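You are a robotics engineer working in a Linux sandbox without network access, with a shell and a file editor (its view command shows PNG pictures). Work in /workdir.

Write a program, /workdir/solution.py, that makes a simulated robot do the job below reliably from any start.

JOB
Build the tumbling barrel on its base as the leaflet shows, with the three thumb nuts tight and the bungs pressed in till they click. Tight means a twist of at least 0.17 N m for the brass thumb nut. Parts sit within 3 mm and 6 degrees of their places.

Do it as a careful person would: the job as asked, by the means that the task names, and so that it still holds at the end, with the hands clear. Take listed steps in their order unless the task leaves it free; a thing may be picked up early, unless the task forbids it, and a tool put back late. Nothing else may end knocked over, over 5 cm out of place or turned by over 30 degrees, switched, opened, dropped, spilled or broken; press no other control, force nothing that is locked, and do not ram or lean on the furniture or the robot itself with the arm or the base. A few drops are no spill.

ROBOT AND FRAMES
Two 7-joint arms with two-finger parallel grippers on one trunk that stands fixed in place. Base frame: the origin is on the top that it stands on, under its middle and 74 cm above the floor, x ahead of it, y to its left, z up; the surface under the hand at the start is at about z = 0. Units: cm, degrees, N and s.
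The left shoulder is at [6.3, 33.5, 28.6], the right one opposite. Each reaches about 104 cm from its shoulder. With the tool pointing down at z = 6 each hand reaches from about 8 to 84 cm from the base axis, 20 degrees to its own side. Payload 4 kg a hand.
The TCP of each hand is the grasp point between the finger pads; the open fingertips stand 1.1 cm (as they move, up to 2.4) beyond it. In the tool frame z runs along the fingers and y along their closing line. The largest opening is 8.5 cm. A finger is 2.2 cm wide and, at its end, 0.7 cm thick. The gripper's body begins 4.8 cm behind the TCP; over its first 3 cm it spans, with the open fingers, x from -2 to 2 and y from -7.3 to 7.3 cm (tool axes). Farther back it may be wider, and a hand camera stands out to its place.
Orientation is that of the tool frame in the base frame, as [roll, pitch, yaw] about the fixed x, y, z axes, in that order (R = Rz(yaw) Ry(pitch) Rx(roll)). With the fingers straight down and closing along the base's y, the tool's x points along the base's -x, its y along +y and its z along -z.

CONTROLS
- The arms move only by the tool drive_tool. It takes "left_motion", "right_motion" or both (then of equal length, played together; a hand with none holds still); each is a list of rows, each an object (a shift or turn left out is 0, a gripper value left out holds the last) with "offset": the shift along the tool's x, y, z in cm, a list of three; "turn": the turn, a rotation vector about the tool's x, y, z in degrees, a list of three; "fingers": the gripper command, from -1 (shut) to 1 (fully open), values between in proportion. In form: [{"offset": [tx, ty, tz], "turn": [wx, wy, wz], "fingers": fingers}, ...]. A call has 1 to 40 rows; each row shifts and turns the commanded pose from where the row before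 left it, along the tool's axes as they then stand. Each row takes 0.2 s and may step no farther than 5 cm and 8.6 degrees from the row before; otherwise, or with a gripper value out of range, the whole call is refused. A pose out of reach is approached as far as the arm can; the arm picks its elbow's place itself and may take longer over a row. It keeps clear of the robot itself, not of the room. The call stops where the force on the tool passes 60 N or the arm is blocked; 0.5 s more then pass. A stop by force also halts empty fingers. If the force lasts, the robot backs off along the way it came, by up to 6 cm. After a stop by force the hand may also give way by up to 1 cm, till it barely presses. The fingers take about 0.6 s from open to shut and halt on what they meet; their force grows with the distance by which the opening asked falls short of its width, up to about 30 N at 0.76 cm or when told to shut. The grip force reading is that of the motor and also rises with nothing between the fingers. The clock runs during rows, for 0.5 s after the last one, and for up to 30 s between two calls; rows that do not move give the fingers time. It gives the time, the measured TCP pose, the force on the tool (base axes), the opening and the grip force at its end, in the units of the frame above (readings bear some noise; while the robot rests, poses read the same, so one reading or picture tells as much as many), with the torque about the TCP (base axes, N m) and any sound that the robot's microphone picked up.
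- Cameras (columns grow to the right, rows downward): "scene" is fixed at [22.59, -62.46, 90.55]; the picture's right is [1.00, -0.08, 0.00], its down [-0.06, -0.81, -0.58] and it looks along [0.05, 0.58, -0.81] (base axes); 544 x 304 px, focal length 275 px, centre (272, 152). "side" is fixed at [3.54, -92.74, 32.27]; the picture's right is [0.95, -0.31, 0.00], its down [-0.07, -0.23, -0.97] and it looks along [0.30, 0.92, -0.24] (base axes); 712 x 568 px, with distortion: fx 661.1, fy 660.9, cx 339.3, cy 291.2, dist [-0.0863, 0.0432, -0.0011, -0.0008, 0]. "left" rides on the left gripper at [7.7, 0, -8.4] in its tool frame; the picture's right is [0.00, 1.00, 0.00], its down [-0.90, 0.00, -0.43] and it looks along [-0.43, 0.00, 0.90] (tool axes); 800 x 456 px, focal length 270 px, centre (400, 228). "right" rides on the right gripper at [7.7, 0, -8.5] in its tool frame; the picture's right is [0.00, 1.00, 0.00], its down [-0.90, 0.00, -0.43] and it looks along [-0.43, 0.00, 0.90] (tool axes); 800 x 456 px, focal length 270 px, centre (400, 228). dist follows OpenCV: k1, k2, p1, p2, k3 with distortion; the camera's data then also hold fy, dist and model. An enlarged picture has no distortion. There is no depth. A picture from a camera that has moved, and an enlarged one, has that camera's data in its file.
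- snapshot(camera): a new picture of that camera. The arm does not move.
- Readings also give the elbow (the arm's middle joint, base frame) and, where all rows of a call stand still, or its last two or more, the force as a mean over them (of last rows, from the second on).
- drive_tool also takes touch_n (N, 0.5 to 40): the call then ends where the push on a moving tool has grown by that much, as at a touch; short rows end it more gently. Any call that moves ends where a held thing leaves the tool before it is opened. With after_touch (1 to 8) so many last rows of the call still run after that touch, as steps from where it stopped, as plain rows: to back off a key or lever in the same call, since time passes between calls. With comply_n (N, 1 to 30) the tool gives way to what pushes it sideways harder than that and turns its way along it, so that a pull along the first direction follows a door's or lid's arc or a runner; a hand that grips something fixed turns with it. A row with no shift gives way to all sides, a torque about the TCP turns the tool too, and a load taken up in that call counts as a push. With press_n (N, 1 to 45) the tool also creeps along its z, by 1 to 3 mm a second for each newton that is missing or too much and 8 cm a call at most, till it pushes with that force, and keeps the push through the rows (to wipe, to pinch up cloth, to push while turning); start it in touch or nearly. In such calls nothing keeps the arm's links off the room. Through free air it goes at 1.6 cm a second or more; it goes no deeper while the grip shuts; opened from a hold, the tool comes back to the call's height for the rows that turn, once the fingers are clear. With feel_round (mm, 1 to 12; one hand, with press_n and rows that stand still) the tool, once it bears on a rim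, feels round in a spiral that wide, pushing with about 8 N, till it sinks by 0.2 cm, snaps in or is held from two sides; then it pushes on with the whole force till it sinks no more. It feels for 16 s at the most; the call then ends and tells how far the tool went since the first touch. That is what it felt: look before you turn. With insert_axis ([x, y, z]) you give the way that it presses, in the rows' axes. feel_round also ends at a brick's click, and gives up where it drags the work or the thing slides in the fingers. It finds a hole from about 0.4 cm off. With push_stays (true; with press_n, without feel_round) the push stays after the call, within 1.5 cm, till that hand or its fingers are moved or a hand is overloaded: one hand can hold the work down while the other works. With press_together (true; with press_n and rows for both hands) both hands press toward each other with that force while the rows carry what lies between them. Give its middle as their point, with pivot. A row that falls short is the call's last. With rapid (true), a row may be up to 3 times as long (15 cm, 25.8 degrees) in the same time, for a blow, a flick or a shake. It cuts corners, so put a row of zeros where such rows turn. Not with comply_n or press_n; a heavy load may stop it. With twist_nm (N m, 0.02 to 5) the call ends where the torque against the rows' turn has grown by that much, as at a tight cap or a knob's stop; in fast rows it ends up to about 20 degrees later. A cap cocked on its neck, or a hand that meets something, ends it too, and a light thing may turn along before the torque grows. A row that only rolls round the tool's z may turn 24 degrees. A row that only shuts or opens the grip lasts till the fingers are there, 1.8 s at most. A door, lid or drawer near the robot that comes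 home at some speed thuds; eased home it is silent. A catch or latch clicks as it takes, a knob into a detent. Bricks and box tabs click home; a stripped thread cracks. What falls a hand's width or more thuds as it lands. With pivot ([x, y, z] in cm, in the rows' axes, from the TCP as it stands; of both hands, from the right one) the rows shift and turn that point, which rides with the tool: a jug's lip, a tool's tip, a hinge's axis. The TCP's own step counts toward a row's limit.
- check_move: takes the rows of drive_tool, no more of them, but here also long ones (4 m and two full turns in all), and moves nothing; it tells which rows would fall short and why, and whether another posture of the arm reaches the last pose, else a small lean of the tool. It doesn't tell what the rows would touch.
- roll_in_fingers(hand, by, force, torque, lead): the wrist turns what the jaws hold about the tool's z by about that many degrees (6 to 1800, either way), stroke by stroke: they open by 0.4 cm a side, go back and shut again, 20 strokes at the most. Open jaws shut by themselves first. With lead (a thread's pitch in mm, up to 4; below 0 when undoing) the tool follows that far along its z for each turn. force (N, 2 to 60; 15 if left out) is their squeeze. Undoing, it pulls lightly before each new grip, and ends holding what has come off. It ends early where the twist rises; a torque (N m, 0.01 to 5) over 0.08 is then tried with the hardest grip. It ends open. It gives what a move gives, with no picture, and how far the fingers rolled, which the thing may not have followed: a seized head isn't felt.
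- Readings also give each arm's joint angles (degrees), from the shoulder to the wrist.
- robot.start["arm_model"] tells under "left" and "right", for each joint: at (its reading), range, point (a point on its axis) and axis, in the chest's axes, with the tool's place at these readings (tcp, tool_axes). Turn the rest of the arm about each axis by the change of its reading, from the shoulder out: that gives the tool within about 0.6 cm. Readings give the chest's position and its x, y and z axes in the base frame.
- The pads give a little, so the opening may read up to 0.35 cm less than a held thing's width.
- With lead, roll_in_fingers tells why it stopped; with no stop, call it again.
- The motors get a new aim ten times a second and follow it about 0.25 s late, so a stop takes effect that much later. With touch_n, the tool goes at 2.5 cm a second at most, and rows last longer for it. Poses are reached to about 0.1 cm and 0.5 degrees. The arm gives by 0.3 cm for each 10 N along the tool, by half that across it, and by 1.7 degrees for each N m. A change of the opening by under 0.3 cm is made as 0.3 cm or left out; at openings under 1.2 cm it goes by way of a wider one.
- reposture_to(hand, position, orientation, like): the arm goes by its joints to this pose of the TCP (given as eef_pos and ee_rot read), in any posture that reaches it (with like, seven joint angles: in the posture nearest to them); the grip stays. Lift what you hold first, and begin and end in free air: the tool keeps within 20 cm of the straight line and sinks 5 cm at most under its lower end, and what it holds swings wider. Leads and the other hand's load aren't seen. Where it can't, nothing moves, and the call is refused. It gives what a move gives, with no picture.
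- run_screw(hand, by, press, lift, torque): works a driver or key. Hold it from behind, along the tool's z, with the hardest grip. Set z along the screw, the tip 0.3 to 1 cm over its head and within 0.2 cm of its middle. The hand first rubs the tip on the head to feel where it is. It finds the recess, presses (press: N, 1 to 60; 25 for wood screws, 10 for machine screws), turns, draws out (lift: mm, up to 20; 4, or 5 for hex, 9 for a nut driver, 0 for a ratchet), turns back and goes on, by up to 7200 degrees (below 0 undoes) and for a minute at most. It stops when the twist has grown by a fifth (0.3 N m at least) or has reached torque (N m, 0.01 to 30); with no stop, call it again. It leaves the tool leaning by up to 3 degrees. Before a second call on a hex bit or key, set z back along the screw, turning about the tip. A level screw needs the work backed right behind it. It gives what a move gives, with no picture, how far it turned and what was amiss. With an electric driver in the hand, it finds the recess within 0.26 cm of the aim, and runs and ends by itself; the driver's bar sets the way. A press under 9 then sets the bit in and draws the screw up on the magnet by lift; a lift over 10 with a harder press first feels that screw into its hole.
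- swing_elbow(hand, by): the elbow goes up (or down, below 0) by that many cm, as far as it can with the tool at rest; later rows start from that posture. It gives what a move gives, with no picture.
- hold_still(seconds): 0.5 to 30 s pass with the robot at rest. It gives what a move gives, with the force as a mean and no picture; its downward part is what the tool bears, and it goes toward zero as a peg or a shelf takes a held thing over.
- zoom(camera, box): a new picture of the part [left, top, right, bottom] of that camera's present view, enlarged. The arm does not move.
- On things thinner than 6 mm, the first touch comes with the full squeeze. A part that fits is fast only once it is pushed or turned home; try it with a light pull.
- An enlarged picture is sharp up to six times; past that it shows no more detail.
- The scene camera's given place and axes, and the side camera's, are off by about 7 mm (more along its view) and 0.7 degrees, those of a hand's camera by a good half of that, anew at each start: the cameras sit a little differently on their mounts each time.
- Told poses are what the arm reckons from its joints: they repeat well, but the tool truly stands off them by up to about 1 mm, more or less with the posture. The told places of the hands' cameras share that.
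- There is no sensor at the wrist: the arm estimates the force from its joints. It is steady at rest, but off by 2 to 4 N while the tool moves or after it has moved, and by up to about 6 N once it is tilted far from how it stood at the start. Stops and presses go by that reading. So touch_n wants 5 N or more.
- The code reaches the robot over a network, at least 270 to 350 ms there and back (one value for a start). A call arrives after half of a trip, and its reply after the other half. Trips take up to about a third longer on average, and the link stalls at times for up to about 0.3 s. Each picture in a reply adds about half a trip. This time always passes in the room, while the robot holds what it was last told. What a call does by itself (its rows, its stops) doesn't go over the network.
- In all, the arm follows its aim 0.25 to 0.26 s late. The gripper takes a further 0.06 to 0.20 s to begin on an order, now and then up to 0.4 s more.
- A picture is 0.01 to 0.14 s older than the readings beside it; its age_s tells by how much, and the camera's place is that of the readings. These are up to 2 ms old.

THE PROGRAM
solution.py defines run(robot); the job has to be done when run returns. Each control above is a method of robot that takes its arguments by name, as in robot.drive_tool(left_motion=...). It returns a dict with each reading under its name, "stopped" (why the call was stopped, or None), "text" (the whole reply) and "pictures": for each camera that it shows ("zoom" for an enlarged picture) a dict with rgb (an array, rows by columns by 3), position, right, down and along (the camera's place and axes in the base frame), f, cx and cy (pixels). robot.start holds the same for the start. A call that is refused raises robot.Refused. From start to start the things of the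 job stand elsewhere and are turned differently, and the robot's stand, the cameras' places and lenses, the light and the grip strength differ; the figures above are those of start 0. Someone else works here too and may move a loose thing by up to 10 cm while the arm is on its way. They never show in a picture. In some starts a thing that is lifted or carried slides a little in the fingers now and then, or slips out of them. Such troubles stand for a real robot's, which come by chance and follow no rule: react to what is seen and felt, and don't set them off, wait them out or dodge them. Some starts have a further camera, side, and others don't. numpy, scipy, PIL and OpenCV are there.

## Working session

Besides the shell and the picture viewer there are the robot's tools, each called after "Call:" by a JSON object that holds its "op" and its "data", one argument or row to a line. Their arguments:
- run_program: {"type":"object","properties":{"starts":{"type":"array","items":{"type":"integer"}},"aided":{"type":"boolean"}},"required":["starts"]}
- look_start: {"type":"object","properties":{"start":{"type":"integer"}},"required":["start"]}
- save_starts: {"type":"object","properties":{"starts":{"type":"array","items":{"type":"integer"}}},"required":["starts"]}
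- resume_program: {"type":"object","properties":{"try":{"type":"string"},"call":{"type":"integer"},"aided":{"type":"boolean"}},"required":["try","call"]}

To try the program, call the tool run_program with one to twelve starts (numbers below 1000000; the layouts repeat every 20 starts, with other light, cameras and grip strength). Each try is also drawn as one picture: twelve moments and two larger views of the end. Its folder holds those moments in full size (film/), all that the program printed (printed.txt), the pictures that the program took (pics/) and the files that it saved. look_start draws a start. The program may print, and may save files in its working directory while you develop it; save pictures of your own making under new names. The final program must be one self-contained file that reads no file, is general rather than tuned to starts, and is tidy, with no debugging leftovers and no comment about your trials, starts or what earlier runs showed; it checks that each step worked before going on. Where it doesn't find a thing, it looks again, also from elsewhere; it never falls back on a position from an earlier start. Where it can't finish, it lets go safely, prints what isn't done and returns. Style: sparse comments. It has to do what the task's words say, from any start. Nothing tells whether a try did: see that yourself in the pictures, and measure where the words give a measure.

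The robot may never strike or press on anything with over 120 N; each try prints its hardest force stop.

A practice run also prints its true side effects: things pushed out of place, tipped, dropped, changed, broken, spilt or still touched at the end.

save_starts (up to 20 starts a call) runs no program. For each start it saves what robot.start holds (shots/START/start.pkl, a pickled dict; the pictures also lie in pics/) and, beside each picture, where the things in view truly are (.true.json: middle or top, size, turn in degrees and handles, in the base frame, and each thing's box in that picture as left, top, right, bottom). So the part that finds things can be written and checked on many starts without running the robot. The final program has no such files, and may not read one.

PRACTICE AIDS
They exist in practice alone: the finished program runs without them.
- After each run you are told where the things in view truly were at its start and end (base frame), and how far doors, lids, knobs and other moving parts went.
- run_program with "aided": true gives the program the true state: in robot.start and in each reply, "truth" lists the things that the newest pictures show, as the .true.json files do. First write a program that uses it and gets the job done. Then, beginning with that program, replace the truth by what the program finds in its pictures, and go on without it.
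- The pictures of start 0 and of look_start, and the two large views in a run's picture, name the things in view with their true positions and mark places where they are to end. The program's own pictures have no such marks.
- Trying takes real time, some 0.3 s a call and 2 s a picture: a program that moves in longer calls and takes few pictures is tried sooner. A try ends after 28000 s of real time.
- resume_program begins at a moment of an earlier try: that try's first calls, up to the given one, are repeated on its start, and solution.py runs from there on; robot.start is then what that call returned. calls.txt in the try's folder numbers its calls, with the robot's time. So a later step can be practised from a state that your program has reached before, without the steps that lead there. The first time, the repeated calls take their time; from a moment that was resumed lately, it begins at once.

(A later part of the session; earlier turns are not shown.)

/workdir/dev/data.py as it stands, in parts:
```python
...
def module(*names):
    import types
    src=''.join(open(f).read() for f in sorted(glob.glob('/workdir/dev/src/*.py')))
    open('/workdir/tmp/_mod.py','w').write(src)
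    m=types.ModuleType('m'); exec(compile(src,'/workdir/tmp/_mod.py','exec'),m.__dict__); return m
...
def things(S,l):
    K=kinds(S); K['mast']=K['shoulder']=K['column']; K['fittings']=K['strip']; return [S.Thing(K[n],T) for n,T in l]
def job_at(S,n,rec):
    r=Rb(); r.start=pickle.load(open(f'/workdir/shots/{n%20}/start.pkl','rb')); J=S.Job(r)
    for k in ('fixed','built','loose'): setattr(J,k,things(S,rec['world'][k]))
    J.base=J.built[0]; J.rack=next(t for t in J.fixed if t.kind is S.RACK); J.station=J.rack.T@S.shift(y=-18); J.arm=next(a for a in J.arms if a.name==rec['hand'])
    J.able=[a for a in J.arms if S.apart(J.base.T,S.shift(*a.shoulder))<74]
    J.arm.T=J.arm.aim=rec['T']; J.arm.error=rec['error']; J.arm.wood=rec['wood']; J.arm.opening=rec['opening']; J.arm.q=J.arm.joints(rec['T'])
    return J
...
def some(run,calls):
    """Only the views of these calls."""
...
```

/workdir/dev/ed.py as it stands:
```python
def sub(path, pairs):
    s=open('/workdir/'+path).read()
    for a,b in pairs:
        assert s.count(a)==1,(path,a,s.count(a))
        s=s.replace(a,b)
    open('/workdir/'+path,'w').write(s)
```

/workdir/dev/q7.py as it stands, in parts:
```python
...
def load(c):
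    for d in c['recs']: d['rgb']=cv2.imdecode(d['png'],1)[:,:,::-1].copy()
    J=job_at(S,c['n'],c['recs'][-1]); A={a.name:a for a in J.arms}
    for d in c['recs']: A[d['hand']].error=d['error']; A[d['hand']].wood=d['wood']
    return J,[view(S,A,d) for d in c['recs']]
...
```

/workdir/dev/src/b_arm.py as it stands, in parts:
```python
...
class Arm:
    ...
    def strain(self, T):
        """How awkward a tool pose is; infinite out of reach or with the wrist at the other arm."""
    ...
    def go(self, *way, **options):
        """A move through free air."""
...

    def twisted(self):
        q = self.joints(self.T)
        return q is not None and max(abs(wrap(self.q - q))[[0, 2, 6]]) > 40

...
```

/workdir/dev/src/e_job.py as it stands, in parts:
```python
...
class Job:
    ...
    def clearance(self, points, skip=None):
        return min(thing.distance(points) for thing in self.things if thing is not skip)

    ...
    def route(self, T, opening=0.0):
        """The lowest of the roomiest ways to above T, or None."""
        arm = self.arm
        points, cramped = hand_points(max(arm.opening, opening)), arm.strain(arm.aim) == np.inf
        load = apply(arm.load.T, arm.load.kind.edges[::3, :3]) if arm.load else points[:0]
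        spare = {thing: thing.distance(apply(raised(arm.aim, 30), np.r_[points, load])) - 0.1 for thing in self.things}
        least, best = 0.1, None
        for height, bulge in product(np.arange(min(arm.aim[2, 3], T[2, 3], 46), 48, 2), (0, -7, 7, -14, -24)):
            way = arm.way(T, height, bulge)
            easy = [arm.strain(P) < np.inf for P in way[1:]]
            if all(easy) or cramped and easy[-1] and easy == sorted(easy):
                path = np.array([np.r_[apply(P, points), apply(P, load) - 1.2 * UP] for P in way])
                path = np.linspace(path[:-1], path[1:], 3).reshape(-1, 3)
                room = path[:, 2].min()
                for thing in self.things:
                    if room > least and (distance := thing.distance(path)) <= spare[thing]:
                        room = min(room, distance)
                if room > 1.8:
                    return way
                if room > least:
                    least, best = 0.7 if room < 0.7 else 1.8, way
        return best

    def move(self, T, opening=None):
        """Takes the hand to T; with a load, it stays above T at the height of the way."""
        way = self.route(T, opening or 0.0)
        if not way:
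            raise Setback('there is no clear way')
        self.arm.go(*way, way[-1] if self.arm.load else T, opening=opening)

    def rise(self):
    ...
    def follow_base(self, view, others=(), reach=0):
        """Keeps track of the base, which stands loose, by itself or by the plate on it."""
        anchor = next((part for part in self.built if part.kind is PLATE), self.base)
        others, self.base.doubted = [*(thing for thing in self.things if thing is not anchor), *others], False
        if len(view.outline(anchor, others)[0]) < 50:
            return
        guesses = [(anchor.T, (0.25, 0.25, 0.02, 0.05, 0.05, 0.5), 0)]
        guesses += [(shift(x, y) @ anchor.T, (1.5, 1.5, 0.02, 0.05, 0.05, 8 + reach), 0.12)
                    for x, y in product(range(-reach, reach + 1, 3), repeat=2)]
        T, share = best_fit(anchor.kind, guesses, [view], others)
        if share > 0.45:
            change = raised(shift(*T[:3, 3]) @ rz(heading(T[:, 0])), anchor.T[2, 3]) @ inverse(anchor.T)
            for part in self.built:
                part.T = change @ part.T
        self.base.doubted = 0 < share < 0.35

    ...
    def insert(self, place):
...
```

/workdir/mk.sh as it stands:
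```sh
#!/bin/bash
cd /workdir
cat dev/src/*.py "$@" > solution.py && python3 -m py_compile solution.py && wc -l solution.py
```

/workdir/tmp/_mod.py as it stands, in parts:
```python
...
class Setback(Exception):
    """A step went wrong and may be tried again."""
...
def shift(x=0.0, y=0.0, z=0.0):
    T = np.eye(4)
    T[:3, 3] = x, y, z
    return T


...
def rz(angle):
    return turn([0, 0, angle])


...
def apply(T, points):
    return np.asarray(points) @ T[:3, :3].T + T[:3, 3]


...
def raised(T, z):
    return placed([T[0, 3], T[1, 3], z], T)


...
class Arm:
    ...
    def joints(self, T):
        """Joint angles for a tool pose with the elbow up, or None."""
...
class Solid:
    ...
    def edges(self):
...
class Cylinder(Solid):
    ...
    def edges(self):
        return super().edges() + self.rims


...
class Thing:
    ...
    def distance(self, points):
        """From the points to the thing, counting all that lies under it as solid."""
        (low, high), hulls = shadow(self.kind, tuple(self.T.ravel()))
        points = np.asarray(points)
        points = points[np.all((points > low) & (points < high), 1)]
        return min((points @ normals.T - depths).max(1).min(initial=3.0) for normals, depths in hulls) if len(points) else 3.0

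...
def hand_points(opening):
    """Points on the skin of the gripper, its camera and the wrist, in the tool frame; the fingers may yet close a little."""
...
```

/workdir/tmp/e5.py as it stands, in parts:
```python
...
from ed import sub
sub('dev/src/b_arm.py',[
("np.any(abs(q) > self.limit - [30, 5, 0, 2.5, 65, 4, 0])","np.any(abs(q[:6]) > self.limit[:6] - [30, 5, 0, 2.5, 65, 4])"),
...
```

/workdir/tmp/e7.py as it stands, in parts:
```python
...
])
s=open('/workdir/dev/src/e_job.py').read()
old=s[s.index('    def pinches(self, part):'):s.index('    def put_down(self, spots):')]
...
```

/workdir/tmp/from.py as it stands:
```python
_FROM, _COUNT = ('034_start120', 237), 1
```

```bash
cd /workdir; cat > tmp/t.py <<'EOF'
import sys; sys.path.insert(0,'dev')
from data import *
S=module()
R=some('042_start205',[79,83])
J=job_at(S,205,R[79]); arm=J.arm
r=R[83]
J.loose=things(S,r['world']['loose'])
arm.load=S.Thing(S.VANE,r['load'][1]); arm.opening=0.48
arm.aim=S.shift(z=2.5)@R[79]['T']; arm.T=arm.aim; arm.q=np.array([33,47,12,82,-14,67,-10.])
T=S.raised(r['T'],5.6)
way=J.route(T)
pts=S.hand_points(0.48); load=S.apply(arm.load.T,arm.load.kind.edges[::3,:3])
for P in way:
    q=arm.joints(P)
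    print(P[:3,3], P[:3,2], 'hand',J.base.distance(S.apply(P,pts)).round(2), J.built[1].distance(S.apply(P,pts)),'load',J.base.distance(S.apply(P,load)), None if q is None else q.round())
print(arm.links, arm.shoulder)
EOF
python3 tmp/t.py; grep -n "^8[0-3]\b" runs/042_start205/calls.txt | cut -c1-200
```

```text
[47.07  8.95 15.6 ] [-0.26  0.03 -0.96] hand 3.0 3.0 load 3.0 [ 27.  41.   0.  77.  -5.  76. -18.]
[42.76  8.27 15.6 ] [-0.22  0.13 -0.97] hand 3.0 3.0 load 2.273250477559216 [ 33.  37.   0.  84.  -1.  73. -29.]
[38.67  7.93 15.6 ] [-0.17  0.23 -0.96] hand 0.82 2.8770822080824665 load 0.3127727337818129 [ 40.  35.   0.  90.   4.  71. -41.]
[34.91  7.8  15.6 ] [-0.1   0.32 -0.94] hand 0.76 2.2443290843196264 load 0.803087116032799 [ 48.  33.   0.  95.   9.  70. -53.]
[31.58  7.72 15.6 ] [-0.03  0.4  -0.92] hand 3.0 2.8510155528970316 load 1.323095598790701 [ 55.  32.   0.  99.  13.  70. -65.]
[28.73  7.55 15.6 ] [ 0.06  0.47 -0.88] hand 3.0 3.0 load 0.643934631175644 [ 62.  32.   0. 101.  16.  71. -78.]
[26.36  7.13 15.6 ] [ 0.15  0.52 -0.84] hand 3.0 3.0 load 1.876618195292398 [ 69.  33.   0. 103.  20.  73. -89.]
[24.41  6.34 15.6 ] [ 0.24  0.56 -0.79] hand 3.0 3.0 load 3.0 [  76.   35.    0.  102.   22.   76. -100.]
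[22.8   5.09 15.6 ] [ 0.34  0.59 -0.73] hand 3.0 3.0 load 3.0 [  82.   38.    0.  101.   25.   79. -110.]
80:80 209.2 s drive_tool
81:81 211.2 s drive_tool
82:82 219.4 s drive_tool
83:83 219.7 s zoomTraceback (most recent call last):
  File "/workdir/tmp/t.py", line 15, in <module>
    print(P[:3,3], P[:3,2], 'hand',J.base.distance(S.apply(P,pts)).round(2), J.built[1].distance(S.apply(P,pts)),'load',J.base.distance(S.apply(P,load)), None if q is None else q.round())
                                   ^^^^^^^^^^^^^^^^^^^^^^^^^^^^^^^^^^^^^
AttributeError: 'float' object has no attribute 'round'
```

```bash
cd /workdir; cat > tmp/e1.py <<'EOF'
import sys; sys.path.insert(0,'dev')
from ed import sub
sub('dev/src/e_job.py',[
('''        """The lowest of the roomiest ways to above T, or None."""''','''        """The lowest of the roomiest ways to above T and the step to go it at, or None."""'''),
('''            way = arm.way(T, height, bulge)
''','''            way = [arm.lowered(P, T[2, 3]) for P in arm.way(T, height, bulge)]
'''),
('''                if room > 1.8:
                    return way
                if room > least:
                    least, best = 0.7 if room < 0.7 else 1.8, way
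''','''                if room > 1.8:
                    return way, 4.8
                if room > least:
                    least, best = 0.7 if room < 0.7 else 1.8, (way, 1.2)
'''),
('''        way = self.route(T, opening or 0.0)
        if not way:
            raise Setback('there is no clear way')
        self.arm.go(*way, way[-1] if self.arm.load else T, opening=opening)
''','''        way, step = self.route(T, opening or 0.0) or (None, None)
        if not way:
            raise Setback('there is no clear way')
        self.arm.go(*way, way[-1] if self.arm.load else T, opening=opening, step=step)
'''),
('''        guesses += [(shift(x, y) @ anchor.T, (1.5, 1.5, 0.02, 0.05, 0.05, 8 + reach), 0.12)
                    for x, y in product(range(-reach, reach + 1, 3), repeat=2)]
''','''        shifts, yaws = range(-reach, reach + 1, 3), (0, -40, 40) if reach else (0,)
        guesses += [(shift(x, y) @ anchor.T @ rz(yaw), (1.5, 1.5, 0.02, 0.05, 0.05, 8 + reach), 0.12)
                    for x, y, yaw in product(shifts, shifts, yaws)]
'''),
])
sub('dev/src/b_arm.py',[
('''    def twisted(self):''','''    def lowered(self, T, floor):
        """The pose, or the first one under it and over floor that is in reach."""
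        poses = (raised(T, z) for z in np.arange(T[2, 3], floor, -2))
        return next((P for P in poses if self.strain(P) < np.inf), T)

    def twisted(self):'''),
])
EOF
python3 tmp/e1.py; cat > tmp/t.py <<'EOF'
import sys,time; sys.path.insert(0,'dev')
from data import *
S=module()
R=some('042_start205',[79,83])
J=job_at(S,205,R[79]); arm=J.arm
r=R[83]
J.loose=things(S,r['world']['loose'])
arm.load=S.Thing(S.VANE,r['load'][1]); arm.opening=0.48
arm.aim=S.shift(z=2.5)@R[79]['T']; arm.T=arm.aim; arm.q=np.array([33,47,12,82,-14,67,-10.])
T=S.raised(r['T'],5.6)
t=time.time(); way,step=J.route(T); print(step,time.time()-t)
pts=S.hand_points(0.48); load=S.apply(arm.load.T,arm.load.kind.edges[::3,:3])
for P in way:
    q=arm.joints(P)
    print(P[:3,3], P[:3,2], 'hand %.1f'%J.clearance(S.apply(P,pts)),'load %.1f'%J.clearance(S.apply(P,load)), None if q is None else q.round())
EOF
python3 tmp/t.py; grep -n "base" runs/042_start205/log.txt | sed -n 8,16p | cut -c1-200
```

```text
4.8 0.6167058944702148
[47.07  8.95 21.6 ] [-0.26  0.03 -0.96] hand 3.0 load 3.0 [ 27.  37.   0.  72.  -5.  85. -19.]
[42.76  8.27 21.6 ] [-0.22  0.13 -0.97] hand 3.0 load 3.0 [ 33.  34.   0.  79.  -1.  82. -29.]
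[38.67  7.93 21.6 ] [-0.17  0.23 -0.96] hand 3.0 load 3.0 [ 40.  30.   0.  85.   4.  80. -40.]
[34.91  7.8  21.6 ] [-0.1   0.32 -0.94] hand 3.0 load 3.0 [ 48.  28.   0.  90.   8.  80. -52.]
[31.58  7.72 21.6 ] [-0.03  0.4  -0.92] hand 3.0 load 3.0 [ 55.  27.   0.  94.  12.  80. -63.]
[28.73  7.55 21.6 ] [ 0.06  0.47 -0.88] hand 3.0 load 3.0 [ 62.  26.   0.  97.  16.  81. -75.]
[26.36  7.13 21.6 ] [ 0.15  0.52 -0.84] hand 3.0 load 3.0 [ 69.  27.   0.  98.  19.  82. -86.]
[24.41  6.34 21.6 ] [ 0.24  0.56 -0.79] hand 3.0 load 3.0 [ 76.  29.   0.  98.  22.  84. -96.]
[22.8   5.09 21.6 ] [ 0.34  0.59 -0.73] hand 3.0 load 3.0 [  82.   32.    0.   97.   25.   87. -106.]
[21.43  3.33 21.6 ] [ 0.43  0.61 -0.67] hand 3.0 load 3.0 [  88.   36.    0.   95.   27.   91. -115.]
[20.15  1.05 21.6 ] [ 0.53  0.61 -0.6 ] hand 3.0 load 3.0 [  92.   40.    0.   91.   30.   95. -122.]
[18.85 -1.68 21.6 ] [ 0.62  0.59 -0.52] hand 3.0 load 3.0 [  97.   45.    0.   86.   33.   99. -129.]
[17.37 -4.8  21.6 ] [ 0.7   0.57 -0.44] hand 3.0 load 3.0 [ 100.   50.    0.   80.   37.  104. -135.]
[15.63 -8.15 21.6 ] [ 0.77  0.53 -0.35] hand 3.0 load 3.0 [ 104.   56.    0.   73.   41.  109. -140.]
[ 13.54 -11.57  19.6 ] [ 0.84  0.48 -0.26] hand 3.0 load 3.0 [ 107.   64.    0.   65.   46.  113. -145.]
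165:    best [143] watch base 0.19 [0.19 0.19] [36.21  0.23  0.  ] yaw 0.2 lean 0.0 moved [-0.28  0.13  0.  ] 
168:    best [145] insert base 0.42 [0.24 0.19 0.23 0.31 0.24 0.22 0.14 0.22] [33.48  0.49 -0.  ] yaw 3.8 lean 0.0 moved [-3.    0.39 -0.  ] 
169:!!! insert Setback the base has moved
173:    best [147] watch base 0.17 [0.17 0.19] [36.27  0.   -0.  ] yaw 0.0 lean 0.0 moved [-0.22 -0.1  -0.  ] 
176:    best [149] insert base 0.35 [0.17 0.15 0.15 0.2  0.17 0.17 0.13 0.14] [33.6   0.45 -0.01] yaw 3.0 lean 0.0 moved [-2.89  0.36 -0.01] 
177:!!! insert Setback the base has moved
181:    best [151] watch base 0.18 [0.18 0.19] [36.66 -0.02 -0.  ] yaw -0.2 lean 0.0 moved [ 0.17 -0.12 -0.  ] 
184:    best [153] insert base 0.43 [0.22 0.22 0.23 0.27 0.25 0.24 0.2  0.2 ] [33.5   0.51 -0.  ] yaw 6.9 lean 0.0 moved [-2.99  0.41 -0.  ] 
185:!!! insert Setback the base has moved
```

```bash
cd /workdir; cat dev/mkres.sh dev/res.py; sed -n 140,168p runs/042_start205/log.txt | cut -c1-150
```

```text
#!/bin/bash
# mkres.sh run call mounts
cd /workdir; echo "_FROM, _COUNT = ('$1', $2), $3" > tmp/from.py; ./mk.sh dev/dbg.py tmp/from.py dev/res.py

# dev overlay: goes on from the state recorded in an earlier try; _FROM = (run, call of the record)
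def _restore(robot):
    src, call = _FROM
    n, recs = int(src.split('start')[1]), []
    with open('/workdir/runs/%s/views.pkl' % src, 'rb') as f:
        while not recs or recs[-1]['call'] < call: recs.append(_pk.load(f))
    robot.start = _pk.load(open('/workdir/shots/%d/start.pkl' % (n % 20), 'rb'))
    job, rec = Job(robot), recs[-1]
    K = {k.name: k for k in globals().values() if isinstance(k, Kind)}
    K['mast'] = K['shoulder'] = K['column']; K['fittings'] = K['strip']
    for k in ('fixed', 'built', 'loose'): setattr(job, k, [Thing(K[a], T) for a, T in rec['world'][k]])
    job.base, job.rack = job.built[0], job.fixed[3]; job.station = job.rack.T @ shift(y=-18)
    job.fixed[5:] = [Thing(STRIP, job.station), Thing(WALL, job.station), *(Thing(NEXT_BENCH, job.station @ shift(y=y)) for y in (80, -100))]
    import re
    text = open('/workdir/runs/%s/log.txt' % src).read()
    for arm in job.arms:
        m = re.search(r'> calibrate %s.*?  error \[(.*?)\] \[(.*?)\] base .*? lean [\d.]+ (None|\[(.*?)\]) (\w+)' % arm.name, text, re.S)
        if m and m[5] == 'True':
            v = lambda t: np.array(t.split(), float)
            arm.error, arm.wood = shift(*v(m[1])) @ turn(v(m[2])), v(m[4]); job.able.append(arm)
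        if arm.name == rec['hand']: job.arm = arm
    reply = robot.hold_still(seconds=0.5)
    for arm in job.arms: arm.read(reply); arm.aim = arm.T
    for part in job.loose: part.doubted = lean(part.T) > 8
    job.loose = [p for p in job.loose if not any(p.kind is q.kind and q is not p and norm(p.at() - q.at()) < 0 for q in job.loose)]
    _JOB[0] = job
    return job
def run(robot):
    _wrap(robot)
    job = _restore(robot)
    job.rise()
    f = robot.drive_tool
    def g(**kw):
        if _CALLS[0] > 400: raise SystemExit('call cap')
        return f(**kw)
    robot.drive_tool = g
    try:
        todo = [(kind, place) for kind, places in STEPS for place in places if not job.filled(kind, place)]
        for kind, place in todo[:_COUNT]: job.mount(kind, place)
        print('done')
    except Trouble as e: print('GAVE UP', e)
    _log('ALL', [(t['name'][-5:], t['centre'], t['tilt']) for t in _TRUTH[0] or []])
  #122 331 l drive 4 {'touch_n': 6} [ 33.65 -40.04   2.37] [-179.9  -47.1 -120.1] F [2.6 1.  0.9] op 4.01 q [ 35  88 -68  50  32  42  61] ['stopped in
  #123 332 l drive 1  [ 33.65 -40.06   2.36] [-179.9  -47.1 -120.1] F [2.5 0.7 0.2] op 4.69 q [ 35  88 -68  50  32  42  61]  
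  #124 333 l drive 2  [ 33.75 -40.     4.37] [-179.8  -47.1 -120.1] F [ 0.1 -0.4 -0.6] op 4.69 q [ 34  86 -68  51  31  43  60]  
  #125 336 l drive 4  [ 33.68 -40.05  21.93] [-179.9  -47.1 -120.1] F [ 0.5 -0.8 -0.1] op 4.69 q [ 36  72 -70  45  27  57  53]  
  #126 337 l drive 2  [ 33.71 -40.07  26.89] [-179.9  -47.1 -120.1] F [2.1 1.7 1. ] op 4.69 q [ 38  68 -70  40  26  63  52]  
  #127 342 l repos 0  [ 33.76 -39.97  26.96] [-179.7  -46.9 -120.3] F [1.2 0.4 0.7] op 4.69 q [ 53  56  -2  41 -44  67  78]  
  -> restage True cpu 71
> examine vane [ 32.55 -41.97  10.04] yaw -30.0 lean 179.8 cpu 71
  #128 346 l drive 12  [ 30.27 -38.18  21.13] [-179.9  -20.1  -59.8] F [ 1.  -0.2  0.7] op 8.47 q [ 83  54  30  45 -23  66  -3]  
  #130 352 l drive 19  [ 36.69 -34.82  18.91] [-179.7   40.    60.3] F [1.7 0.2 0.8] op 8.47 q [ 61  57  26  52 -64  72 -88]  
    best [129, 131] examine vane 0.84 [0.84 0.84 0.7 ] [ 32.58 -41.89   9.79] yaw -30.0 lean 179.3 moved [ 0.03  0.09 -0.25] ERR [-0.04 -0.04 -0.01] t
  -> examine True cpu 72
> take vane [ 32.53 -41.99  -0.01] yaw 150.0 lean 0.7 right [-0.   -0.    8.43] yaw 180.0 lean 180.0   cpu 72
  #133 362 l drive 39  [31.14 69.06 35.67] [179.8   0.   55.1] F [-0.1  1.   1.3] op 8.47 q [-19  23  57  78 -19  89  18]  
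  #134 366 l repos 0  [31.29 69.05 35.56] [179.9   0.1  55.1] F [-0.2 -0.2  0.8] op 8.47 q [-55  18   0  76   0  86   0]  
  #135 370 r drive 11  [ 32.49 -41.78  14.87] [179.5  -0.1 -30.1] F [ 0.1 -0.7  0. ] op 2.04 q [-12  10   8 130  -1  40 -10]  
    best [136] take vane 0.82 [0.6  0.82] [ 32.59 -41.86  -0.02] yaw 150.0 lean 0.5 moved [ 0.06  0.13 -0.  ] ERR [ 0.02  0.01 -0.02] tilt 180
  #137 374 r drive 14 {'touch_n': 10} [ 32.63 -41.88   8.36] [179.7   0.5 -30.1] F [0.3 1.6 2.4] op 2.04 q [-14  21   6 134  -5  26  -7]  
    best [138] take vane 0.81 [0.81 0.79] [ 32.6  -41.86  -0.02] yaw 150.0 lean 0.5 moved [ 0.01 -0.    0.  ] ERR [ 0.03  0.01 -0.02] tilt 180
  #139 376 r drive 1  [ 32.65 -41.89   8.39] [179.7   0.4 -30.1] F [0.3 1.6 2.4] op 0.48 q [-14  21   6 134  -5  25  -7]  
  #140 378 r drive 5 {'touch_n': np.float64(14.4)} [ 32.68 -41.89  10.91] [179.7   0.4 -30.1] F [-0.8  1.3  0.1] op 0.48 q [-13  17   7 132  -4  31  -
> insert [2.81 1.62 0.8 ] yaw 30.0 lean 0.0 cpu 73
  #141 384 r drive 19  [39.86  2.26 26.89] [179.9  -0.1  29.8] F [ 1.9  0.4 -0.8] op 0.48 q [ 35  28 -18  79   9  75 -23]  
  #142 385 r drive 1  [39.94  1.96 26.81] [180.   -0.2  30.3] F [ 1.7  1.5 -0.4] op 0.48 q [ 34  27 -18  80   9  74 -23]  
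    best [143] watch vane 0.77 [0.77 0.74 0.88] [39.95  2.01 18.35] yaw -149.7 lean 0.1 moved [-0.06 -0.03 -0.03] ERR [ 0.04  0.11 -0.05] tilt 179
    best [143] watch base 0.19 [0.19 0.19] [36.21  0.23  0.  ] yaw 0.2 lean 0.0 moved [-0.28  0.13  0.  ] 
  watch off [ 0.66  0.29 17.55] rot [ 0.07 -0.1   0.31]
  #144 387 r drive 1  [39.89  2.03 30.06] [179.9  -0.2  30.3] F [0.9 1.8 1. ] op 0.48 q [ 35  26 -18  75   8  80 -22]  
    best [145] insert base 0.42 [0.24 0.19 0.23 0.31 0.24 0.22 0.14 0.22] [33.48  0.49 -0.  ] yaw 3.8 lean 0.0 moved [-3.    0.39 -0.  ] 
```

```bash
cd /workdir; dev/mkres.sh 042_start205 132 2
```

```text
1874 solution.py
```

Call:
{"op": "resume_program", "data": {
  "try": "042_start205",
  "call": 133,
  "aided": true
}}

```text
start 205: the program ran to its end; ended at 482 s after 49 calls; force stops 0; side effects: none; picture: runs/043_start205/film.png
truly, at the start (base frame, cm): wooden stave middle [26.5, 18.0, 5.6], turned -90.0 degrees; wooden stave middle [30.5, 18.0, 5.6], turned -90.0 degrees; wooden stave middle [34.5, 18.0, 5.6], turned -90.0 degrees; wooden stave middle [38.5, 18.0, 5.6], turned -90.0 degrees; wooden stave middle [42.5, 18.0, 5.6], turned -90.0 degrees; wooden stave middle [46.5, 18.0, 5.6], turned -90.0 degrees; blue vane middle [26.5, 27.5, 5.5], turned -90.0 degrees; blue vane middle [31.0, 27.5, 5.5], turned -90.0 degrees; blue vane middle [35.5, 27.5, 5.5], turned -90.0 degrees; six-sided axle middle [44.0, 27.5, 7.6], turned -90.0 degrees; spacer tube middle [29.5, 34.4, 5.6], turned -90.0 degrees; spacer tube middle [36.5, 34.4, 5.6], turned -90.0 degrees; spacer tube middle [43.5, 34.4, 5.6], turned -90.0 degrees; green end plate middle [27.0, -23.6, 1.9], turned 176.0 degrees; brass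 thumb nut middle [63.0, -27.1, 0.8], turned 7.0 degrees; orange bung middle [49.7, 1.0, 1.2], turned -91.0 degrees
truly, at the end (base frame, cm): wooden stave middle [26.5, 18.0, 5.6], turned -90.0 degrees; wooden stave middle [30.5, 18.0, 5.6], turned -90.0 degrees; wooden stave middle [34.5, 18.0, 5.6], turned -90.0 degrees; wooden stave middle [38.5, 18.0, 5.6], turned -90.0 degrees; wooden stave middle [42.5, 18.0, 5.6], turned -90.0 degrees; wooden stave middle [46.5, 18.0, 5.6], turned -90.0 degrees; blue vane middle [32.6, -41.9, 4.9], turned -30.0 degrees; blue vane middle [32.5, 3.6, 5.7], turned -71.0 degrees; blue vane middle [36.6, -0.2, 5.7], turned -12.0 degrees; six-sided axle middle [33.5, 0.4, 7.8], turned -162.0 degrees; spacer tube middle [29.5, 34.4, 5.6], turned -90.0 degrees; spacer tube middle [36.5, 34.4, 5.6], turned -90.0 degrees; spacer tube middle [43.5, 34.4, 5.6], turned -90.0 degrees; green end plate middle [27.0, -23.6, 1.9], turned 176.0 degrees; brass thumb nut middle [63.0, -27.1, 0.8], turned 7.0 degrees; orange bung middle [49.7, 1.0, 1.2], turned -91.0 degrees
vane: the base has moved
done
```

```bash
cd /workdir; ./mk.sh dev/dbg.py dev/drop.py
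```

```text
1864 solution.py
```

Call:
{"op": "run_program", "data": {
  "starts": [210,211,212,213,214,215],
  "aided": true
}}

```text
start 210: the program ran to its end; ended at 1870 s after 742 calls; force stops 0; side effects: none; picture: runs/044_start210/film.png
truly, at the start (base frame, cm): wooden stave middle [26.5, 13.0, 5.6], turned -90.0 degrees; wooden stave middle [30.5, 13.0, 5.6], turned -90.0 degrees; wooden stave middle [34.5, 13.0, 5.6], turned -90.0 degrees; wooden stave middle [38.5, 13.0, 5.6], turned -90.0 degrees; wooden stave middle [42.5, 13.0, 5.6], turned -90.0 degrees; wooden stave middle [46.5, 13.0, 5.6], turned -90.0 degrees; blue vane middle [26.5, 22.5, 5.5], turned -90.0 degrees; blue vane middle [31.0, 22.5, 5.5], turned -90.0 degrees; blue vane middle [35.5, 22.5, 5.5], turned -90.0 degrees; six-sided axle middle [44.0, 22.5, 7.6], turned -90.0 degrees; spacer tube middle [29.5, 29.4, 5.6], turned -90.0 degrees; spacer tube middle [36.5, 29.4, 5.6], turned -90.0 degrees; spacer tube middle [43.5, 29.4, 5.6], turned -90.0 degrees; green end plate middle [30.9, -27.3, 1.9], turned -5.0 degrees; brass thumb nut middle [56.4, -32.4, 0.8], turned -137.0 degrees; orange bung middle [32.9, -54.3, 1.2], turned -130.0 degrees
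truly, at the end (base frame, cm): wooden stave middle [33.5, -10.1, 5.8], turned 150.0 degrees; wooden stave middle [30.9, -4.9, 5.8], turned 90.0 degrees; wooden stave middle [39.3, -0.2, 5.8], turned -30.0 degrees; wooden stave middle [42.4, -5.0, 5.8], turned -90.0 degrees; wooden stave middle [39.9, -10.6, 5.4], turned 47.0 degrees; wooden stave middle [33.8, -0.1, 5.8], turned 30.0 degrees; blue vane middle [36.5, -8.2, 5.7], turned 90.0 degrees; blue vane middle [33.8, -3.4, 5.7], turned -30.0 degrees; blue vane middle [39.3, -3.4, 5.7], turned -150.0 degrees; six-sided axle middle [36.5, -5.0, 7.8], turned 60.0 degrees; spacer tube middle [29.5, 29.4, 5.6], turned -90.0 degrees; spacer tube middle [36.5, 29.4, 5.6], turned -90.0 degrees; spacer tube middle [43.5, 29.4, 5.6], turned -90.0 degrees; green end plate middle [30.9, -27.3, 1.9], turned -5.0 degrees; brass thumb nut middle [56.4, -32.4, 0.8], turned -137.0 degrees; orange bung middle [32.9, -54.3, 1.2], turned -130.0 degrees
axle: it slipped out of the fingers
axle: it slipped out of the fingers
vane: it does not go in
vane: it does not go in
vane: it slipped out of the fingers
vane: the grip failed
vane: the grip failed
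stave: it slipped out of the fingers
stave: it slipped out of the fingers
stave: it slipped out of the fingers
GAVE UP stave no stave is within reach
Stopped: no stave is within reach.
Not mounted: stave, tube, tube, tube, plate, nut, nut, nut, bung, bung, bung.

start 211: the program ran to its end; ended at 2643 s after 1026 calls; force stops 0; side effects: none; picture: runs/044_start211/film.png
truly, at the start (base frame, cm): wooden stave middle [26.5, 18.0, 5.6], turned -90.0 degrees; wooden stave middle [30.5, 18.0, 5.6], turned -90.0 degrees; wooden stave middle [34.5, 18.0, 5.6], turned -90.0 degrees; wooden stave middle [38.5, 18.0, 5.6], turned -90.0 degrees; wooden stave middle [42.5, 18.0, 5.6], turned -90.0 degrees; wooden stave middle [46.5, 18.0, 5.6], turned -90.0 degrees; blue vane middle [26.5, 27.5, 5.5], turned -90.0 degrees; blue vane middle [31.0, 27.5, 5.5], turned -90.0 degrees; blue vane middle [35.5, 27.5, 5.5], turned -90.0 degrees; six-sided axle middle [44.0, 27.5, 7.6], turned -90.0 degrees; spacer tube middle [29.5, 34.4, 5.6], turned -90.0 degrees; spacer tube middle [36.5, 34.4, 5.6], turned -90.0 degrees; spacer tube middle [43.5, 34.4, 5.6], turned -90.0 degrees; green end plate middle [23.5, -25.3, 1.9], turned -1.0 degrees; brass thumb nut middle [41.3, -19.4, 0.8], turned 118.0 degrees; orange bung middle [27.2, -40.0, 1.2], turned 149.0 degrees
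truly, at the end (base frame, cm): wooden stave middle [39.4, -4.7, 5.8], turned -150.0 degrees; wooden stave middle [33.7, -4.7, 5.8], turned 150.0 degrees; wooden stave middle [30.9, 0.1, 5.8], turned 90.0 degrees; wooden stave middle [33.8, 5.0, 5.8], turned 30.0 degrees; wooden stave middle [39.3, 4.9, 5.8], turned -30.0 degrees; wooden stave middle [42.1, 0.1, 5.8], turned 90.0 degrees; blue vane middle [36.5, -3.1, 5.7], turned -90.0 degrees; blue vane middle [33.8, 1.7, 5.7], turned -30.0 degrees; blue vane middle [39.3, 1.7, 5.7], turned -150.0 degrees; six-sided axle middle [36.5, 0.1, 7.8], turned 120.0 degrees; spacer tube middle [29.1, -4.1, 5.8], turned -9.0 degrees; spacer tube middle [43.9, -4.1, 5.8], turned -123.0 degrees; spacer tube middle [36.5, 8.6, 5.8], turned 180.0 degrees; green end plate middle [36.5, 0.0, 11.9], turned 150.0 degrees; brass thumb nut middle [41.3, -19.5, 0.8], turned 116.0 degrees; orange bung middle [27.2, -40.0, 1.2], turned 149.0 degrees
axle: it slipped out of the fingers
vane: it slipped out of the fingers
vane: the grip failed
vane: the grip failed
stave: it slipped out of the fingers
tube: it slipped out of the fingers
tube: it slipped out of the fingers
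tube: it slipped out of the fingers
nut: it slipped out of the fingers
nut: the fingers met something
nut: the fingers met something
nut: the fingers met something
nut: the fingers met something
nut: the fingers met something
nut: the fingers met something
nut: the fingers met something
nut: the fingers met something
nut: the fingers met something
nut: the fingers met something
nut: the fingers met something
nut: the fingers met something
nut: the fingers met something
nut: the fingers met something
nut: the fingers met something
nut: the fingers met something
nut: the fingers met something
nut: the fingers met something
nut: the fingers met something
nut: the fingers met something
nut: the fingers met something
nut: the fingers met something
GAVE UP nut a nut could not be mounted
Stopped: a nut could not be mounted.
Not mounted: nut, nut, bung, bung, bung.

start 212: the program ran to its end; ended at 1518 s after 590 calls; force stops 0; side effects: none; picture: runs/044_start212/film.png
truly, at the start (base frame, cm): wooden stave middle [26.5, 8.0, 5.6], turned -90.0 degrees; wooden stave middle [30.5, 8.0, 5.6], turned -90.0 degrees; wooden stave middle [34.5, 8.0, 5.6], turned -90.0 degrees; wooden stave middle [38.5, 8.0, 5.6], turned -90.0 degrees; wooden stave middle [42.5, 8.0, 5.6], turned -90.0 degrees; wooden stave middle [46.5, 8.0, 5.6], turned -90.0 degrees; blue vane middle [26.5, 17.5, 5.5], turned -90.0 degrees; blue vane middle [31.0, 17.5, 5.5], turned -90.0 degrees; blue vane middle [35.5, 17.5, 5.5], turned -90.0 degrees; six-sided axle middle [44.0, 17.5, 7.6], turned -90.0 degrees; spacer tube middle [29.5, 24.4, 5.6], turned -90.0 degrees; spacer tube middle [36.5, 24.4, 5.6], turned -90.0 degrees; spacer tube middle [43.5, 24.4,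 5.6], turned -90.0 degrees; green end plate middle [26.1, -37.1, 1.9], turned 79.0 degrees; brass thumb nut middle [20.1, -13.3, 0.8], turned 63.0 degrees; orange bung middle [47.2, -34.3, 1.6], turned -156.0 degrees
truly, at the end (base frame, cm): wooden stave middle [33.7, -14.8, 5.8], turned 150.0 degrees; wooden stave middle [30.9, -10.0, 5.8], turned 90.0 degrees; wooden stave middle [33.8, -5.1, 5.8], turned 29.0 degrees; wooden stave middle [39.1, 17.2, 1.9], turned 6.0 degrees; wooden stave middle [39.3, -5.2, 5.8], turned -31.0 degrees; wooden stave middle [42.1, -10.1, 5.8], turned -91.0 degrees; blue vane middle [36.5, -13.2, 5.7], turned 90.0 degrees; blue vane middle [33.7, -8.4, 5.7], turned -30.0 degrees; blue vane middle [39.3, -8.4, 5.7], turned -150.0 degrees; six-sided axle middle [36.5, -10.0, 7.8], turned 180.0 degrees; spacer tube middle [29.5, 24.4, 5.6], turned -90.0 degrees; spacer tube middle [16.6, 20.0, 5.0], turned 15.0 degrees; spacer tube middle [16.7, 11.9, 5.0], turned -30.0 degrees; green end plate middle [26.1, -37.1, 1.9], turned 79.0 degrees; brass thumb nut middle [20.1, -13.3, 0.8], turned 63.0 degrees; orange bung middle [47.2, -34.3, 1.6], turned -156.0 degrees
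vane: it slipped out of the fingers
vane: it slipped out of the fingers
stave: it slipped out of the fingers
GAVE UP stave no stave is within reach
Stopped: no stave is within reach.
Not mounted: stave, tube, tube, tube, plate, nut, nut, nut, bung, bung, bung.

start 213: the program ran to its end; ended at 2324 s after 789 calls; force stops 0; side effects: none; picture: runs/044_start213/film.png
truly, at the start (base frame, cm): wooden stave middle [26.5, 28.0, 5.6], turned -90.0 degrees; wooden stave middle [30.5, 28.0, 5.6], turned -90.0 degrees; wooden stave middle [34.5, 28.0, 5.6], turned -90.0 degrees; wooden stave middle [38.5, 28.0, 5.6], turned -90.0 degrees; wooden stave middle [42.5, 28.0, 5.6], turned -90.0 degrees; wooden stave middle [46.5, 28.0, 5.6], turned -90.0 degrees; blue vane middle [26.5, 37.5, 5.5], turned -90.0 degrees; blue vane middle [31.0, 37.5, 5.5], turned -90.0 degrees; blue vane middle [35.5, 37.5, 5.5], turned -90.0 degrees; six-sided axle middle [44.0, 37.5, 7.6], turned -90.0 degrees; spacer tube middle [29.5, 44.4, 5.6], turned -90.0 degrees; spacer tube middle [36.5, 44.4, 5.6], turned -90.0 degrees; spacer tube middle [43.5, 44.4, 5.6], turned -90.0 degrees; green end plate middle [16.7, -14.8, 1.9], turned -78.0 degrees; brass thumb nut middle [49.5, 18.8, 0.8], turned 78.0 degrees; orange bung middle [38.1, -18.0, 1.2], turned -27.0 degrees
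truly, at the end (base frame, cm): 
axle: it slipped out of the fingers
vane: it slipped out of the fingers
vane: it slipped out of the fingers
stave: it slipped out of the fingers
tube: it slipped out of the fingers
plate: it slipped out of the fingers
nut: it slipped out of the fingers
The barrel is built.

start 214: the program ran to its end; ended at 1832 s after 625 calls; force stops 0; side effects: none; picture: runs/044_start214/film.png
truly, at the start (base frame, cm): wooden stave middle [26.5, -2.0, 5.6], turned -90.0 degrees; wooden stave middle [30.5, -2.0, 5.6], turned -90.0 degrees; wooden stave middle [34.5, -2.0, 5.6], turned -90.0 degrees; wooden stave middle [38.5, -2.0, 5.6], turned -90.0 degrees; wooden stave middle [42.5, -2.0, 5.6], turned -90.0 degrees; wooden stave middle [46.5, -2.0, 5.6], turned -90.0 degrees; blue vane middle [26.5, 7.5, 5.5], turned -90.0 degrees; blue vane middle [31.0, 7.5, 5.5], turned -90.0 degrees; blue vane middle [35.5, 7.5, 5.5], turned -90.0 degrees; six-sided axle middle [44.0, 7.5, 7.6], turned -90.0 degrees; spacer tube middle [29.5, 14.4, 5.6], turned -90.0 degrees; spacer tube middle [36.5, 14.4, 5.6], turned -90.0 degrees; spacer tube middle [43.5, 14.4, 5.6], turned -90.0 degrees; green end plate middle [23.9, -49.6, 1.9], turned 12.0 degrees; brass thumb nut middle [57.4, -49.0, 0.8], turned -104.0 degrees; orange bung middle [22.4, -21.7, 1.2], turned -71.0 degrees
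truly, at the end (base frame, cm): wooden stave middle [33.6, -24.8, 5.8], turned -31.0 degrees; wooden stave middle [30.8, -20.0, 5.8], turned 89.0 degrees; wooden stave middle [33.7, -15.1, 5.8], turned 29.0 degrees; wooden stave middle [39.3, -15.2, 5.8], turned -30.0 degrees; wooden stave middle [42.0, -20.0, 5.8], turned -91.0 degrees; wooden stave middle [39.2, -24.8, 5.8], turned 30.0 degrees; blue vane middle [36.4, -23.2, 5.7], turned -91.0 degrees; blue vane middle [33.6, -18.4, 5.7], turned -31.0 degrees; blue vane middle [39.2, -18.4, 5.7], turned 29.0 degrees; six-sided axle middle [36.4, -20.0, 7.8], turned -61.0 degrees; spacer tube middle [43.7, -24.3, 5.8], turned 180.0 degrees; spacer tube middle [29.0, -24.1, 5.8], turned -121.0 degrees; spacer tube middle [36.5, -11.5, 5.8], turned -46.0 degrees; green end plate middle [36.5, -20.0, 11.9], turned 149.0 degrees; brass thumb nut middle [29.0, -24.2, 12.4], turned 79.0 degrees; orange bung middle [22.4, -21.7, 1.2], turned -71.0 degrees
axle: it slipped out of the fingers
stave: it slipped out of the fingers
stave: it slipped out of the fingers
stave: it slipped out of the fingers
plate: it slipped out of the fingers
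nut: it slipped out of the fingers
nut: it slipped out of the fingers
GAVE UP nut no nut is within reach
Stopped: no nut is within reach.
Not mounted: nut, bung, bung, bung.

start 215: the program ran to its end; ended at 2908 s after 1123 calls; force stops 0; side effects: none; picture: runs/044_start215/film.png
truly, at the start (base frame, cm): wooden stave middle [26.5, 8.0, 5.6], turned -90.0 degrees; wooden stave middle [30.5, 8.0, 5.6], turned -90.0 degrees; wooden stave middle [34.5, 8.0, 5.6], turned -90.0 degrees; wooden stave middle [38.5, 8.0, 5.6], turned -90.0 degrees; wooden stave middle [42.5, 8.0, 5.6], turned -90.0 degrees; wooden stave middle [46.5, 8.0, 5.6], turned -90.0 degrees; blue vane middle [26.5, 17.5, 5.5], turned -90.0 degrees; blue vane middle [31.0, 17.5, 5.5], turned -90.0 degrees; blue vane middle [35.5, 17.5, 5.5], turned -90.0 degrees; six-sided axle middle [44.0, 17.5, 7.6], turned -90.0 degrees; spacer tube middle [29.5, 24.4, 5.6], turned -90.0 degrees; spacer tube middle [36.5, 24.4, 5.6], turned -90.0 degrees; spacer tube middle [43.5, 24.4, 5.6], turned -90.0 degrees; green end plate middle [30.1, -32.3, 1.9], turned -89.0 degrees; brass thumb nut middle [27.2, -49.3, 0.8], turned -21.0 degrees; orange bung middle [50.3, -48.7, 1.5], turned 80.0 degrees
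truly, at the end (base frame, cm): 
axle: it slipped out of the fingers
vane: it slipped out of the fingers
stave: it slipped out of the fingers
stave: it slipped out of the fingers
stave: it slipped out of the fingers
stave: it slipped out of the fingers
stave: it slipped out of the fingers
stave: it slipped out of the fingers
stave: it slipped out of the fingers
tube: it slipped out of the fingers
plate: it slipped out of the fingers
GAVE UP plate a plate could not be mounted
Stopped: a plate could not be mounted.
Not mounted: plate, nut, nut, nut, bung, bung, bung.
```

```bash
cd /workdir; for s in 210 212 214; do echo == $s; tail -32 runs/044_start$s/log.txt | grep -v "^  #\|^ALL" | cut -c1-230; done
```

```text
== 210
  -> examine True cpu 306
> take stave [16.53  1.   -0.16] yaw -60.7 lean 0.3 left [ 0.    0.   10.93] yaw 0.0 lean 180.0   cpu 306
    best [717] take stave 0.72 [0.72 0.72] [16.51  0.96 -0.15] yaw -60.6 lean 0.3 moved [-0.02 -0.05  0.01] ERR [ 0.02  0.03 -0.15] tilt 180
    best [719] take stave 0.69 [0.69 0.69] [16.52  0.98 -0.14] yaw -60.6 lean 0.3 moved [0.01 0.03 0.01] ERR [ 0.02  0.05 -0.14] tilt 180
> insert [ 2.8  -4.85  0.8 ] yaw -150.0 lean 0.0 cpu 306
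DROPPED stave row 15 of 16
!!! insert Setback it slipped out of the fingers
> search stave [ 39.7 -10.5   4. ] cpu 307
    best [724, 726, 728, 730] search stave 0.58 [0.58 0.57 0.57 0.57 0.56 0.57 0.24] [38.28 -8.96  9.88] yaw 47.5 lean 153.0 moved [ 0.08 -0.03 -0.08] ERR [0.02 0.07 0.03] tilt 152
> examine stave [38.28 -8.96  9.88] yaw 47.5 lean 153.0 cpu 320
    best [732, 734] examine stave 0.76 [0.76 0.76 0.42 0.76 0.44] [38.27 -8.96  9.8 ] yaw 47.3 lean 152.9 moved [-0.01 -0.   -0.08] ERR [-0.    0.04 -0.05] tilt 152
  -> examine True cpu 321
> restage stave [ 41.53 -12.15   0.9 ] yaw -132.7 lean 27.1 [39.35 -9.86  0.8 ] yaw -150.1 lean 0.0 cpu 321
  -> restage False cpu 330
> shove stave [ 41.53 -12.15   0.9 ] yaw -132.7 lean 27.1 cpu 358
  -> shove False cpu 358
!!! mount Trouble no stave is within reach
GAVE UP stave no stave is within reach [([33.5, -10.1, 5.8], 4), ([30.9, -4.9, 5.8], 0), ([39.3, -0.2, 5.8], 0), ([42.4, -5.0, 5.8], 4), ([39.9, -10.6, 5.4], 152), ([33.8, -0.1, 5.8], 0)]
== 212
> restage tube [43.51 24.42  0.57] yaw 0.1 lean 0.1 cpu 260
> take tube [43.51 24.42  0.57] yaw 0.1 lean 0.1 right [-0.19 -0.32 10.05] yaw 60.0 lean 165.0   cpu 263
    best [571] take tube 0.88 [0.88 0.9 ] [43.38 24.52  0.57] yaw 0.1 lean 0.2 moved [-0.13  0.1  -0.  ] ERR [-0.11  0.11 -0.03] tilt 0
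    best [573] take tube 0.87 [0.87 0.87] [43.4  24.52  0.57] yaw 0.1 lean 0.2 moved [ 0.03  0.01 -0.  ] ERR [-0.08  0.12 -0.03] tilt 0
> put_down  cpu 263
    best [577] put_down tube 0.67 [0.67 0.67 0.67 0.7 ] [16.58 12.09  7.99] yaw 60.0 lean 0.1 moved [ 0.02 -0.01 -0.01] ERR [-0.12  0.1  -0.01] tilt 0
    best [579] put_down tube 0.64 [0.64 0.59 0.68 0.69] [16.5  11.9   0.77] yaw 60.0 lean 0.2 moved [ 0.01 -0.02 -0.01] ERR [-0.2   0.01 -0.03] tilt 0
  -> restage True cpu 266
> restage stave [39.49 12.2   1.7 ] yaw 6.0 lean 89.0 [ 39.24 -14.79   0.8 ] yaw -150.1 lean 0.0 cpu 266
  -> restage False cpu 267
> tip_up stave [39.49 12.2   1.7 ] yaw 6.0 lean 89.0 cpu 267
  -> tip_up False cpu 268
> shove stave [39.49 12.2   1.7 ] yaw 6.0 lean 89.0 cpu 269
  -> shove False cpu 273
!!! mount Trouble no stave is within reach
GAVE UP stave no stave is within reach [([33.7, -14.8, 5.8], 0), ([30.9, -10.0, 5.8], 0), ([33.8, -5.1, 5.8], 0), ([39.1, 17.2, 1.9], 90), ([39.3, -5.2, 5.8], 0), ([42.1, -10.1, 5.8], 0)]
== 214
    best [597, 599] examine nut 0.73 [0.73 0.71 0.74 0.38 0.39] [ 40.23 -36.6   -0.03] yaw -0.4 lean 2.4 moved [ 0.23  0.06 -0.03] 
  -> examine True cpu 188
> take nut [ 40.23 -36.6   -0.03] yaw -179.7 lean 2.4 right [-0.   -0.    2.93] yaw 120.0 lean 180.0   cpu 188
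    best [602] take nut 0.72 [0.72 0.74] [ 40.23 -36.61  -0.03] yaw -179.8 lean 2.4 moved [-0.   -0.02  0.  ] 
    best [604] take nut 0.70 [0.7  0.75] [ 40.23 -36.6   -0.02] yaw -179.7 lean 2.3 moved [0.   0.01 0.01] 
> insert [ 7.36 -4.25 11.6 ] yaw -30.0 lean 0.0 cpu 188
DROPPED nut row 13 of 24
!!! insert Setback it slipped out of the fingers
> search nut [ 42.82 -29.49   4.  ] cpu 190
> examine nut [ 40.57 -26.22  -0.  ] yaw 0.0 lean 0.0 cpu 190
    best [613, 615] examine nut 0.63 [0.44 0.5  0.63 0.29 0.37] [ 40.61 -26.29   0.96] yaw 1.7 lean 20.7 moved [ 0.04 -0.07  0.96] 
  -> examine True cpu 191
> restage nut [ 40.61 -26.29   0.96] yaw -58.9 lean 20.7 [ 43.82 -24.28  11.6 ] yaw -30.7 lean 0.0 cpu 191
  -> restage False cpu 231
> shove nut [ 40.61 -26.29   0.96] yaw -58.9 lean 20.7 cpu 378
  -> shove False cpu 394
!!! mount Trouble no nut is within reach
GAVE UP nut no nut is within reach [([29.0, -24.2, 12.4], 0)]
```

```bash
cd /workdir; cat dev/show.py | head -20; python3 dev/show.py 044_start210 a.png 2 0.8 724 728 732 734 raw; python3 dev/show.py 044_start214 b.png 2 0.8 613 615 raw; grep -n "stave.*lean 8[89]\|^> \(restage\|take\|shove\)" runs/044_start212/log.txt | tail -22 | cut -c1-160
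```

```text
"""show.py run out cols scale call... : the views of these calls with the best fits drawn"""
import sys; sys.path.insert(0,'/workdir/dev')
from data import *
run,out,cols,scale=sys.argv[1:5]; calls=[int(c) for c in sys.argv[5:] if c.isdigit()]; raw='raw' in sys.argv
S=module(); n=int(run.split('start')[1].split('_')[0]) if 'start' in run else int(run.split('_')[1]); A=arms(S,n); R={d['call']:d for d in recs(run) if d['call'] in calls}; F=fits(run); K=kinds(S); ims=[]
for c in calls:
    d=R[c]; v=view(S,A,d); A[d['hand']].error=d['error']; im=d['rgb'].copy(); best={}
    for f in F:
        if c in f['calls'] and f['share']>best.get(f['kind'],{'share':-1})['share']: best[f['kind']]=f
    if not raw:
        for f,col in zip(best.values(),[(0,255,0),(255,0,255),(0,255,255),(255,255,0),(255,0,0)]*3):
            t=S.Thing(K[f['kind']],f['T']); im=draw(v,[t],things(S,f['others']),col,im)
    cv2.putText(im,str(c),(5,25),0,0.8,(255,255,255),2); ims.append(im)
grid(ims,int(cols),out,float(scale))
590:> take stave [38.53  8.01  0.57] yaw -89.9 lean 0.1 right [ 0.    0.   10.93] yaw 0.0 lean 180.0   cpu 217
606:    best [482, 484, 486, 488] search stave 0.63 [0.63 0.63 0.63 0.63 0.63 0.63 0.32] [39.53 12.24  1.87] yaw 6.0 lean 89.5 moved [ 0.11 -0.03  0.1 ] ERR [-0
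607:> examine stave [39.53 12.24  1.87] yaw 6.0 lean 89.5 cpu 231
610:    best [490, 492] examine stave 0.62 [0.62 0.58 0.54 0.58 0.57] [39.49 12.2   1.7 ] yaw 6.0 lean 89.0 moved [-0.04 -0.04 -0.16] ERR [-0.11 -0.03 -0.11] ti
612:> restage stave [39.49 12.2   1.7 ] yaw 6.0 lean 89.0 [33.59 -5.12  0.8 ] yaw 29.8 lean 0.0 cpu 232
614:> tip_up stave [39.49 12.2   1.7 ] yaw 6.0 lean 89.0 cpu 233
616:> take stave [34.53  8.01  0.58] yaw -89.9 lean 0.1 right [-0.   -0.   10.93] yaw 180.0 lean 180.0   cpu 235
650:> take stave [30.53  8.    0.58] yaw -89.9 lean 0.1 right [-0.   -0.   10.93] yaw 180.0 lean 180.0   cpu 239
684:> take stave [26.53  8.    0.58] yaw -89.9 lean 0.1 right [-0.   -0.   10.93] yaw 180.0 lean 180.0   cpu 243
719:> restage stave [39.49 12.2   1.7 ] yaw 6.0 lean 89.0 [ 39.24 -14.79   0.8 ] yaw -150.1 lean 0.0 cpu 247
721:> tip_up stave [39.49 12.2   1.7 ] yaw 6.0 lean 89.0 cpu 248
723:> shove stave [39.49 12.2   1.7 ] yaw 6.0 lean 89.0 cpu 251
725:> restage tube [36.51 24.41  0.58] yaw 0.1 lean 0.1 cpu 251
726:> take tube [36.51 24.41  0.58] yaw 0.1 lean 0.1 right [ 0.   -0.    6.23] yaw -15.0 lean 180.0   cpu 252
743:> restage stave [39.49 12.2   1.7 ] yaw 6.0 lean 89.0 [ 39.24 -14.79   0.8 ] yaw -150.1 lean 0.0 cpu 254
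745:> tip_up stave [39.49 12.2   1.7 ] yaw 6.0 lean 89.0 cpu 255
747:> shove stave [39.49 12.2   1.7 ] yaw 6.0 lean 89.0 cpu 258
749:> restage tube [43.51 24.42  0.57] yaw 0.1 lean 0.1 cpu 260
750:> take tube [43.51 24.42  0.57] yaw 0.1 lean 0.1 right [-0.19 -0.32 10.05] yaw 60.0 lean 165.0   cpu 263
770:> restage stave [39.49 12.2   1.7 ] yaw 6.0 lean 89.0 [ 39.24 -14.79   0.8 ] yaw -150.1 lean 0.0 cpu 266
772:> tip_up stave [39.49 12.2   1.7 ] yaw 6.0 lean 89.0 cpu 267
774:> shove stave [39.49 12.2   1.7 ] yaw 6.0 lean 89.0 cpu 269
```

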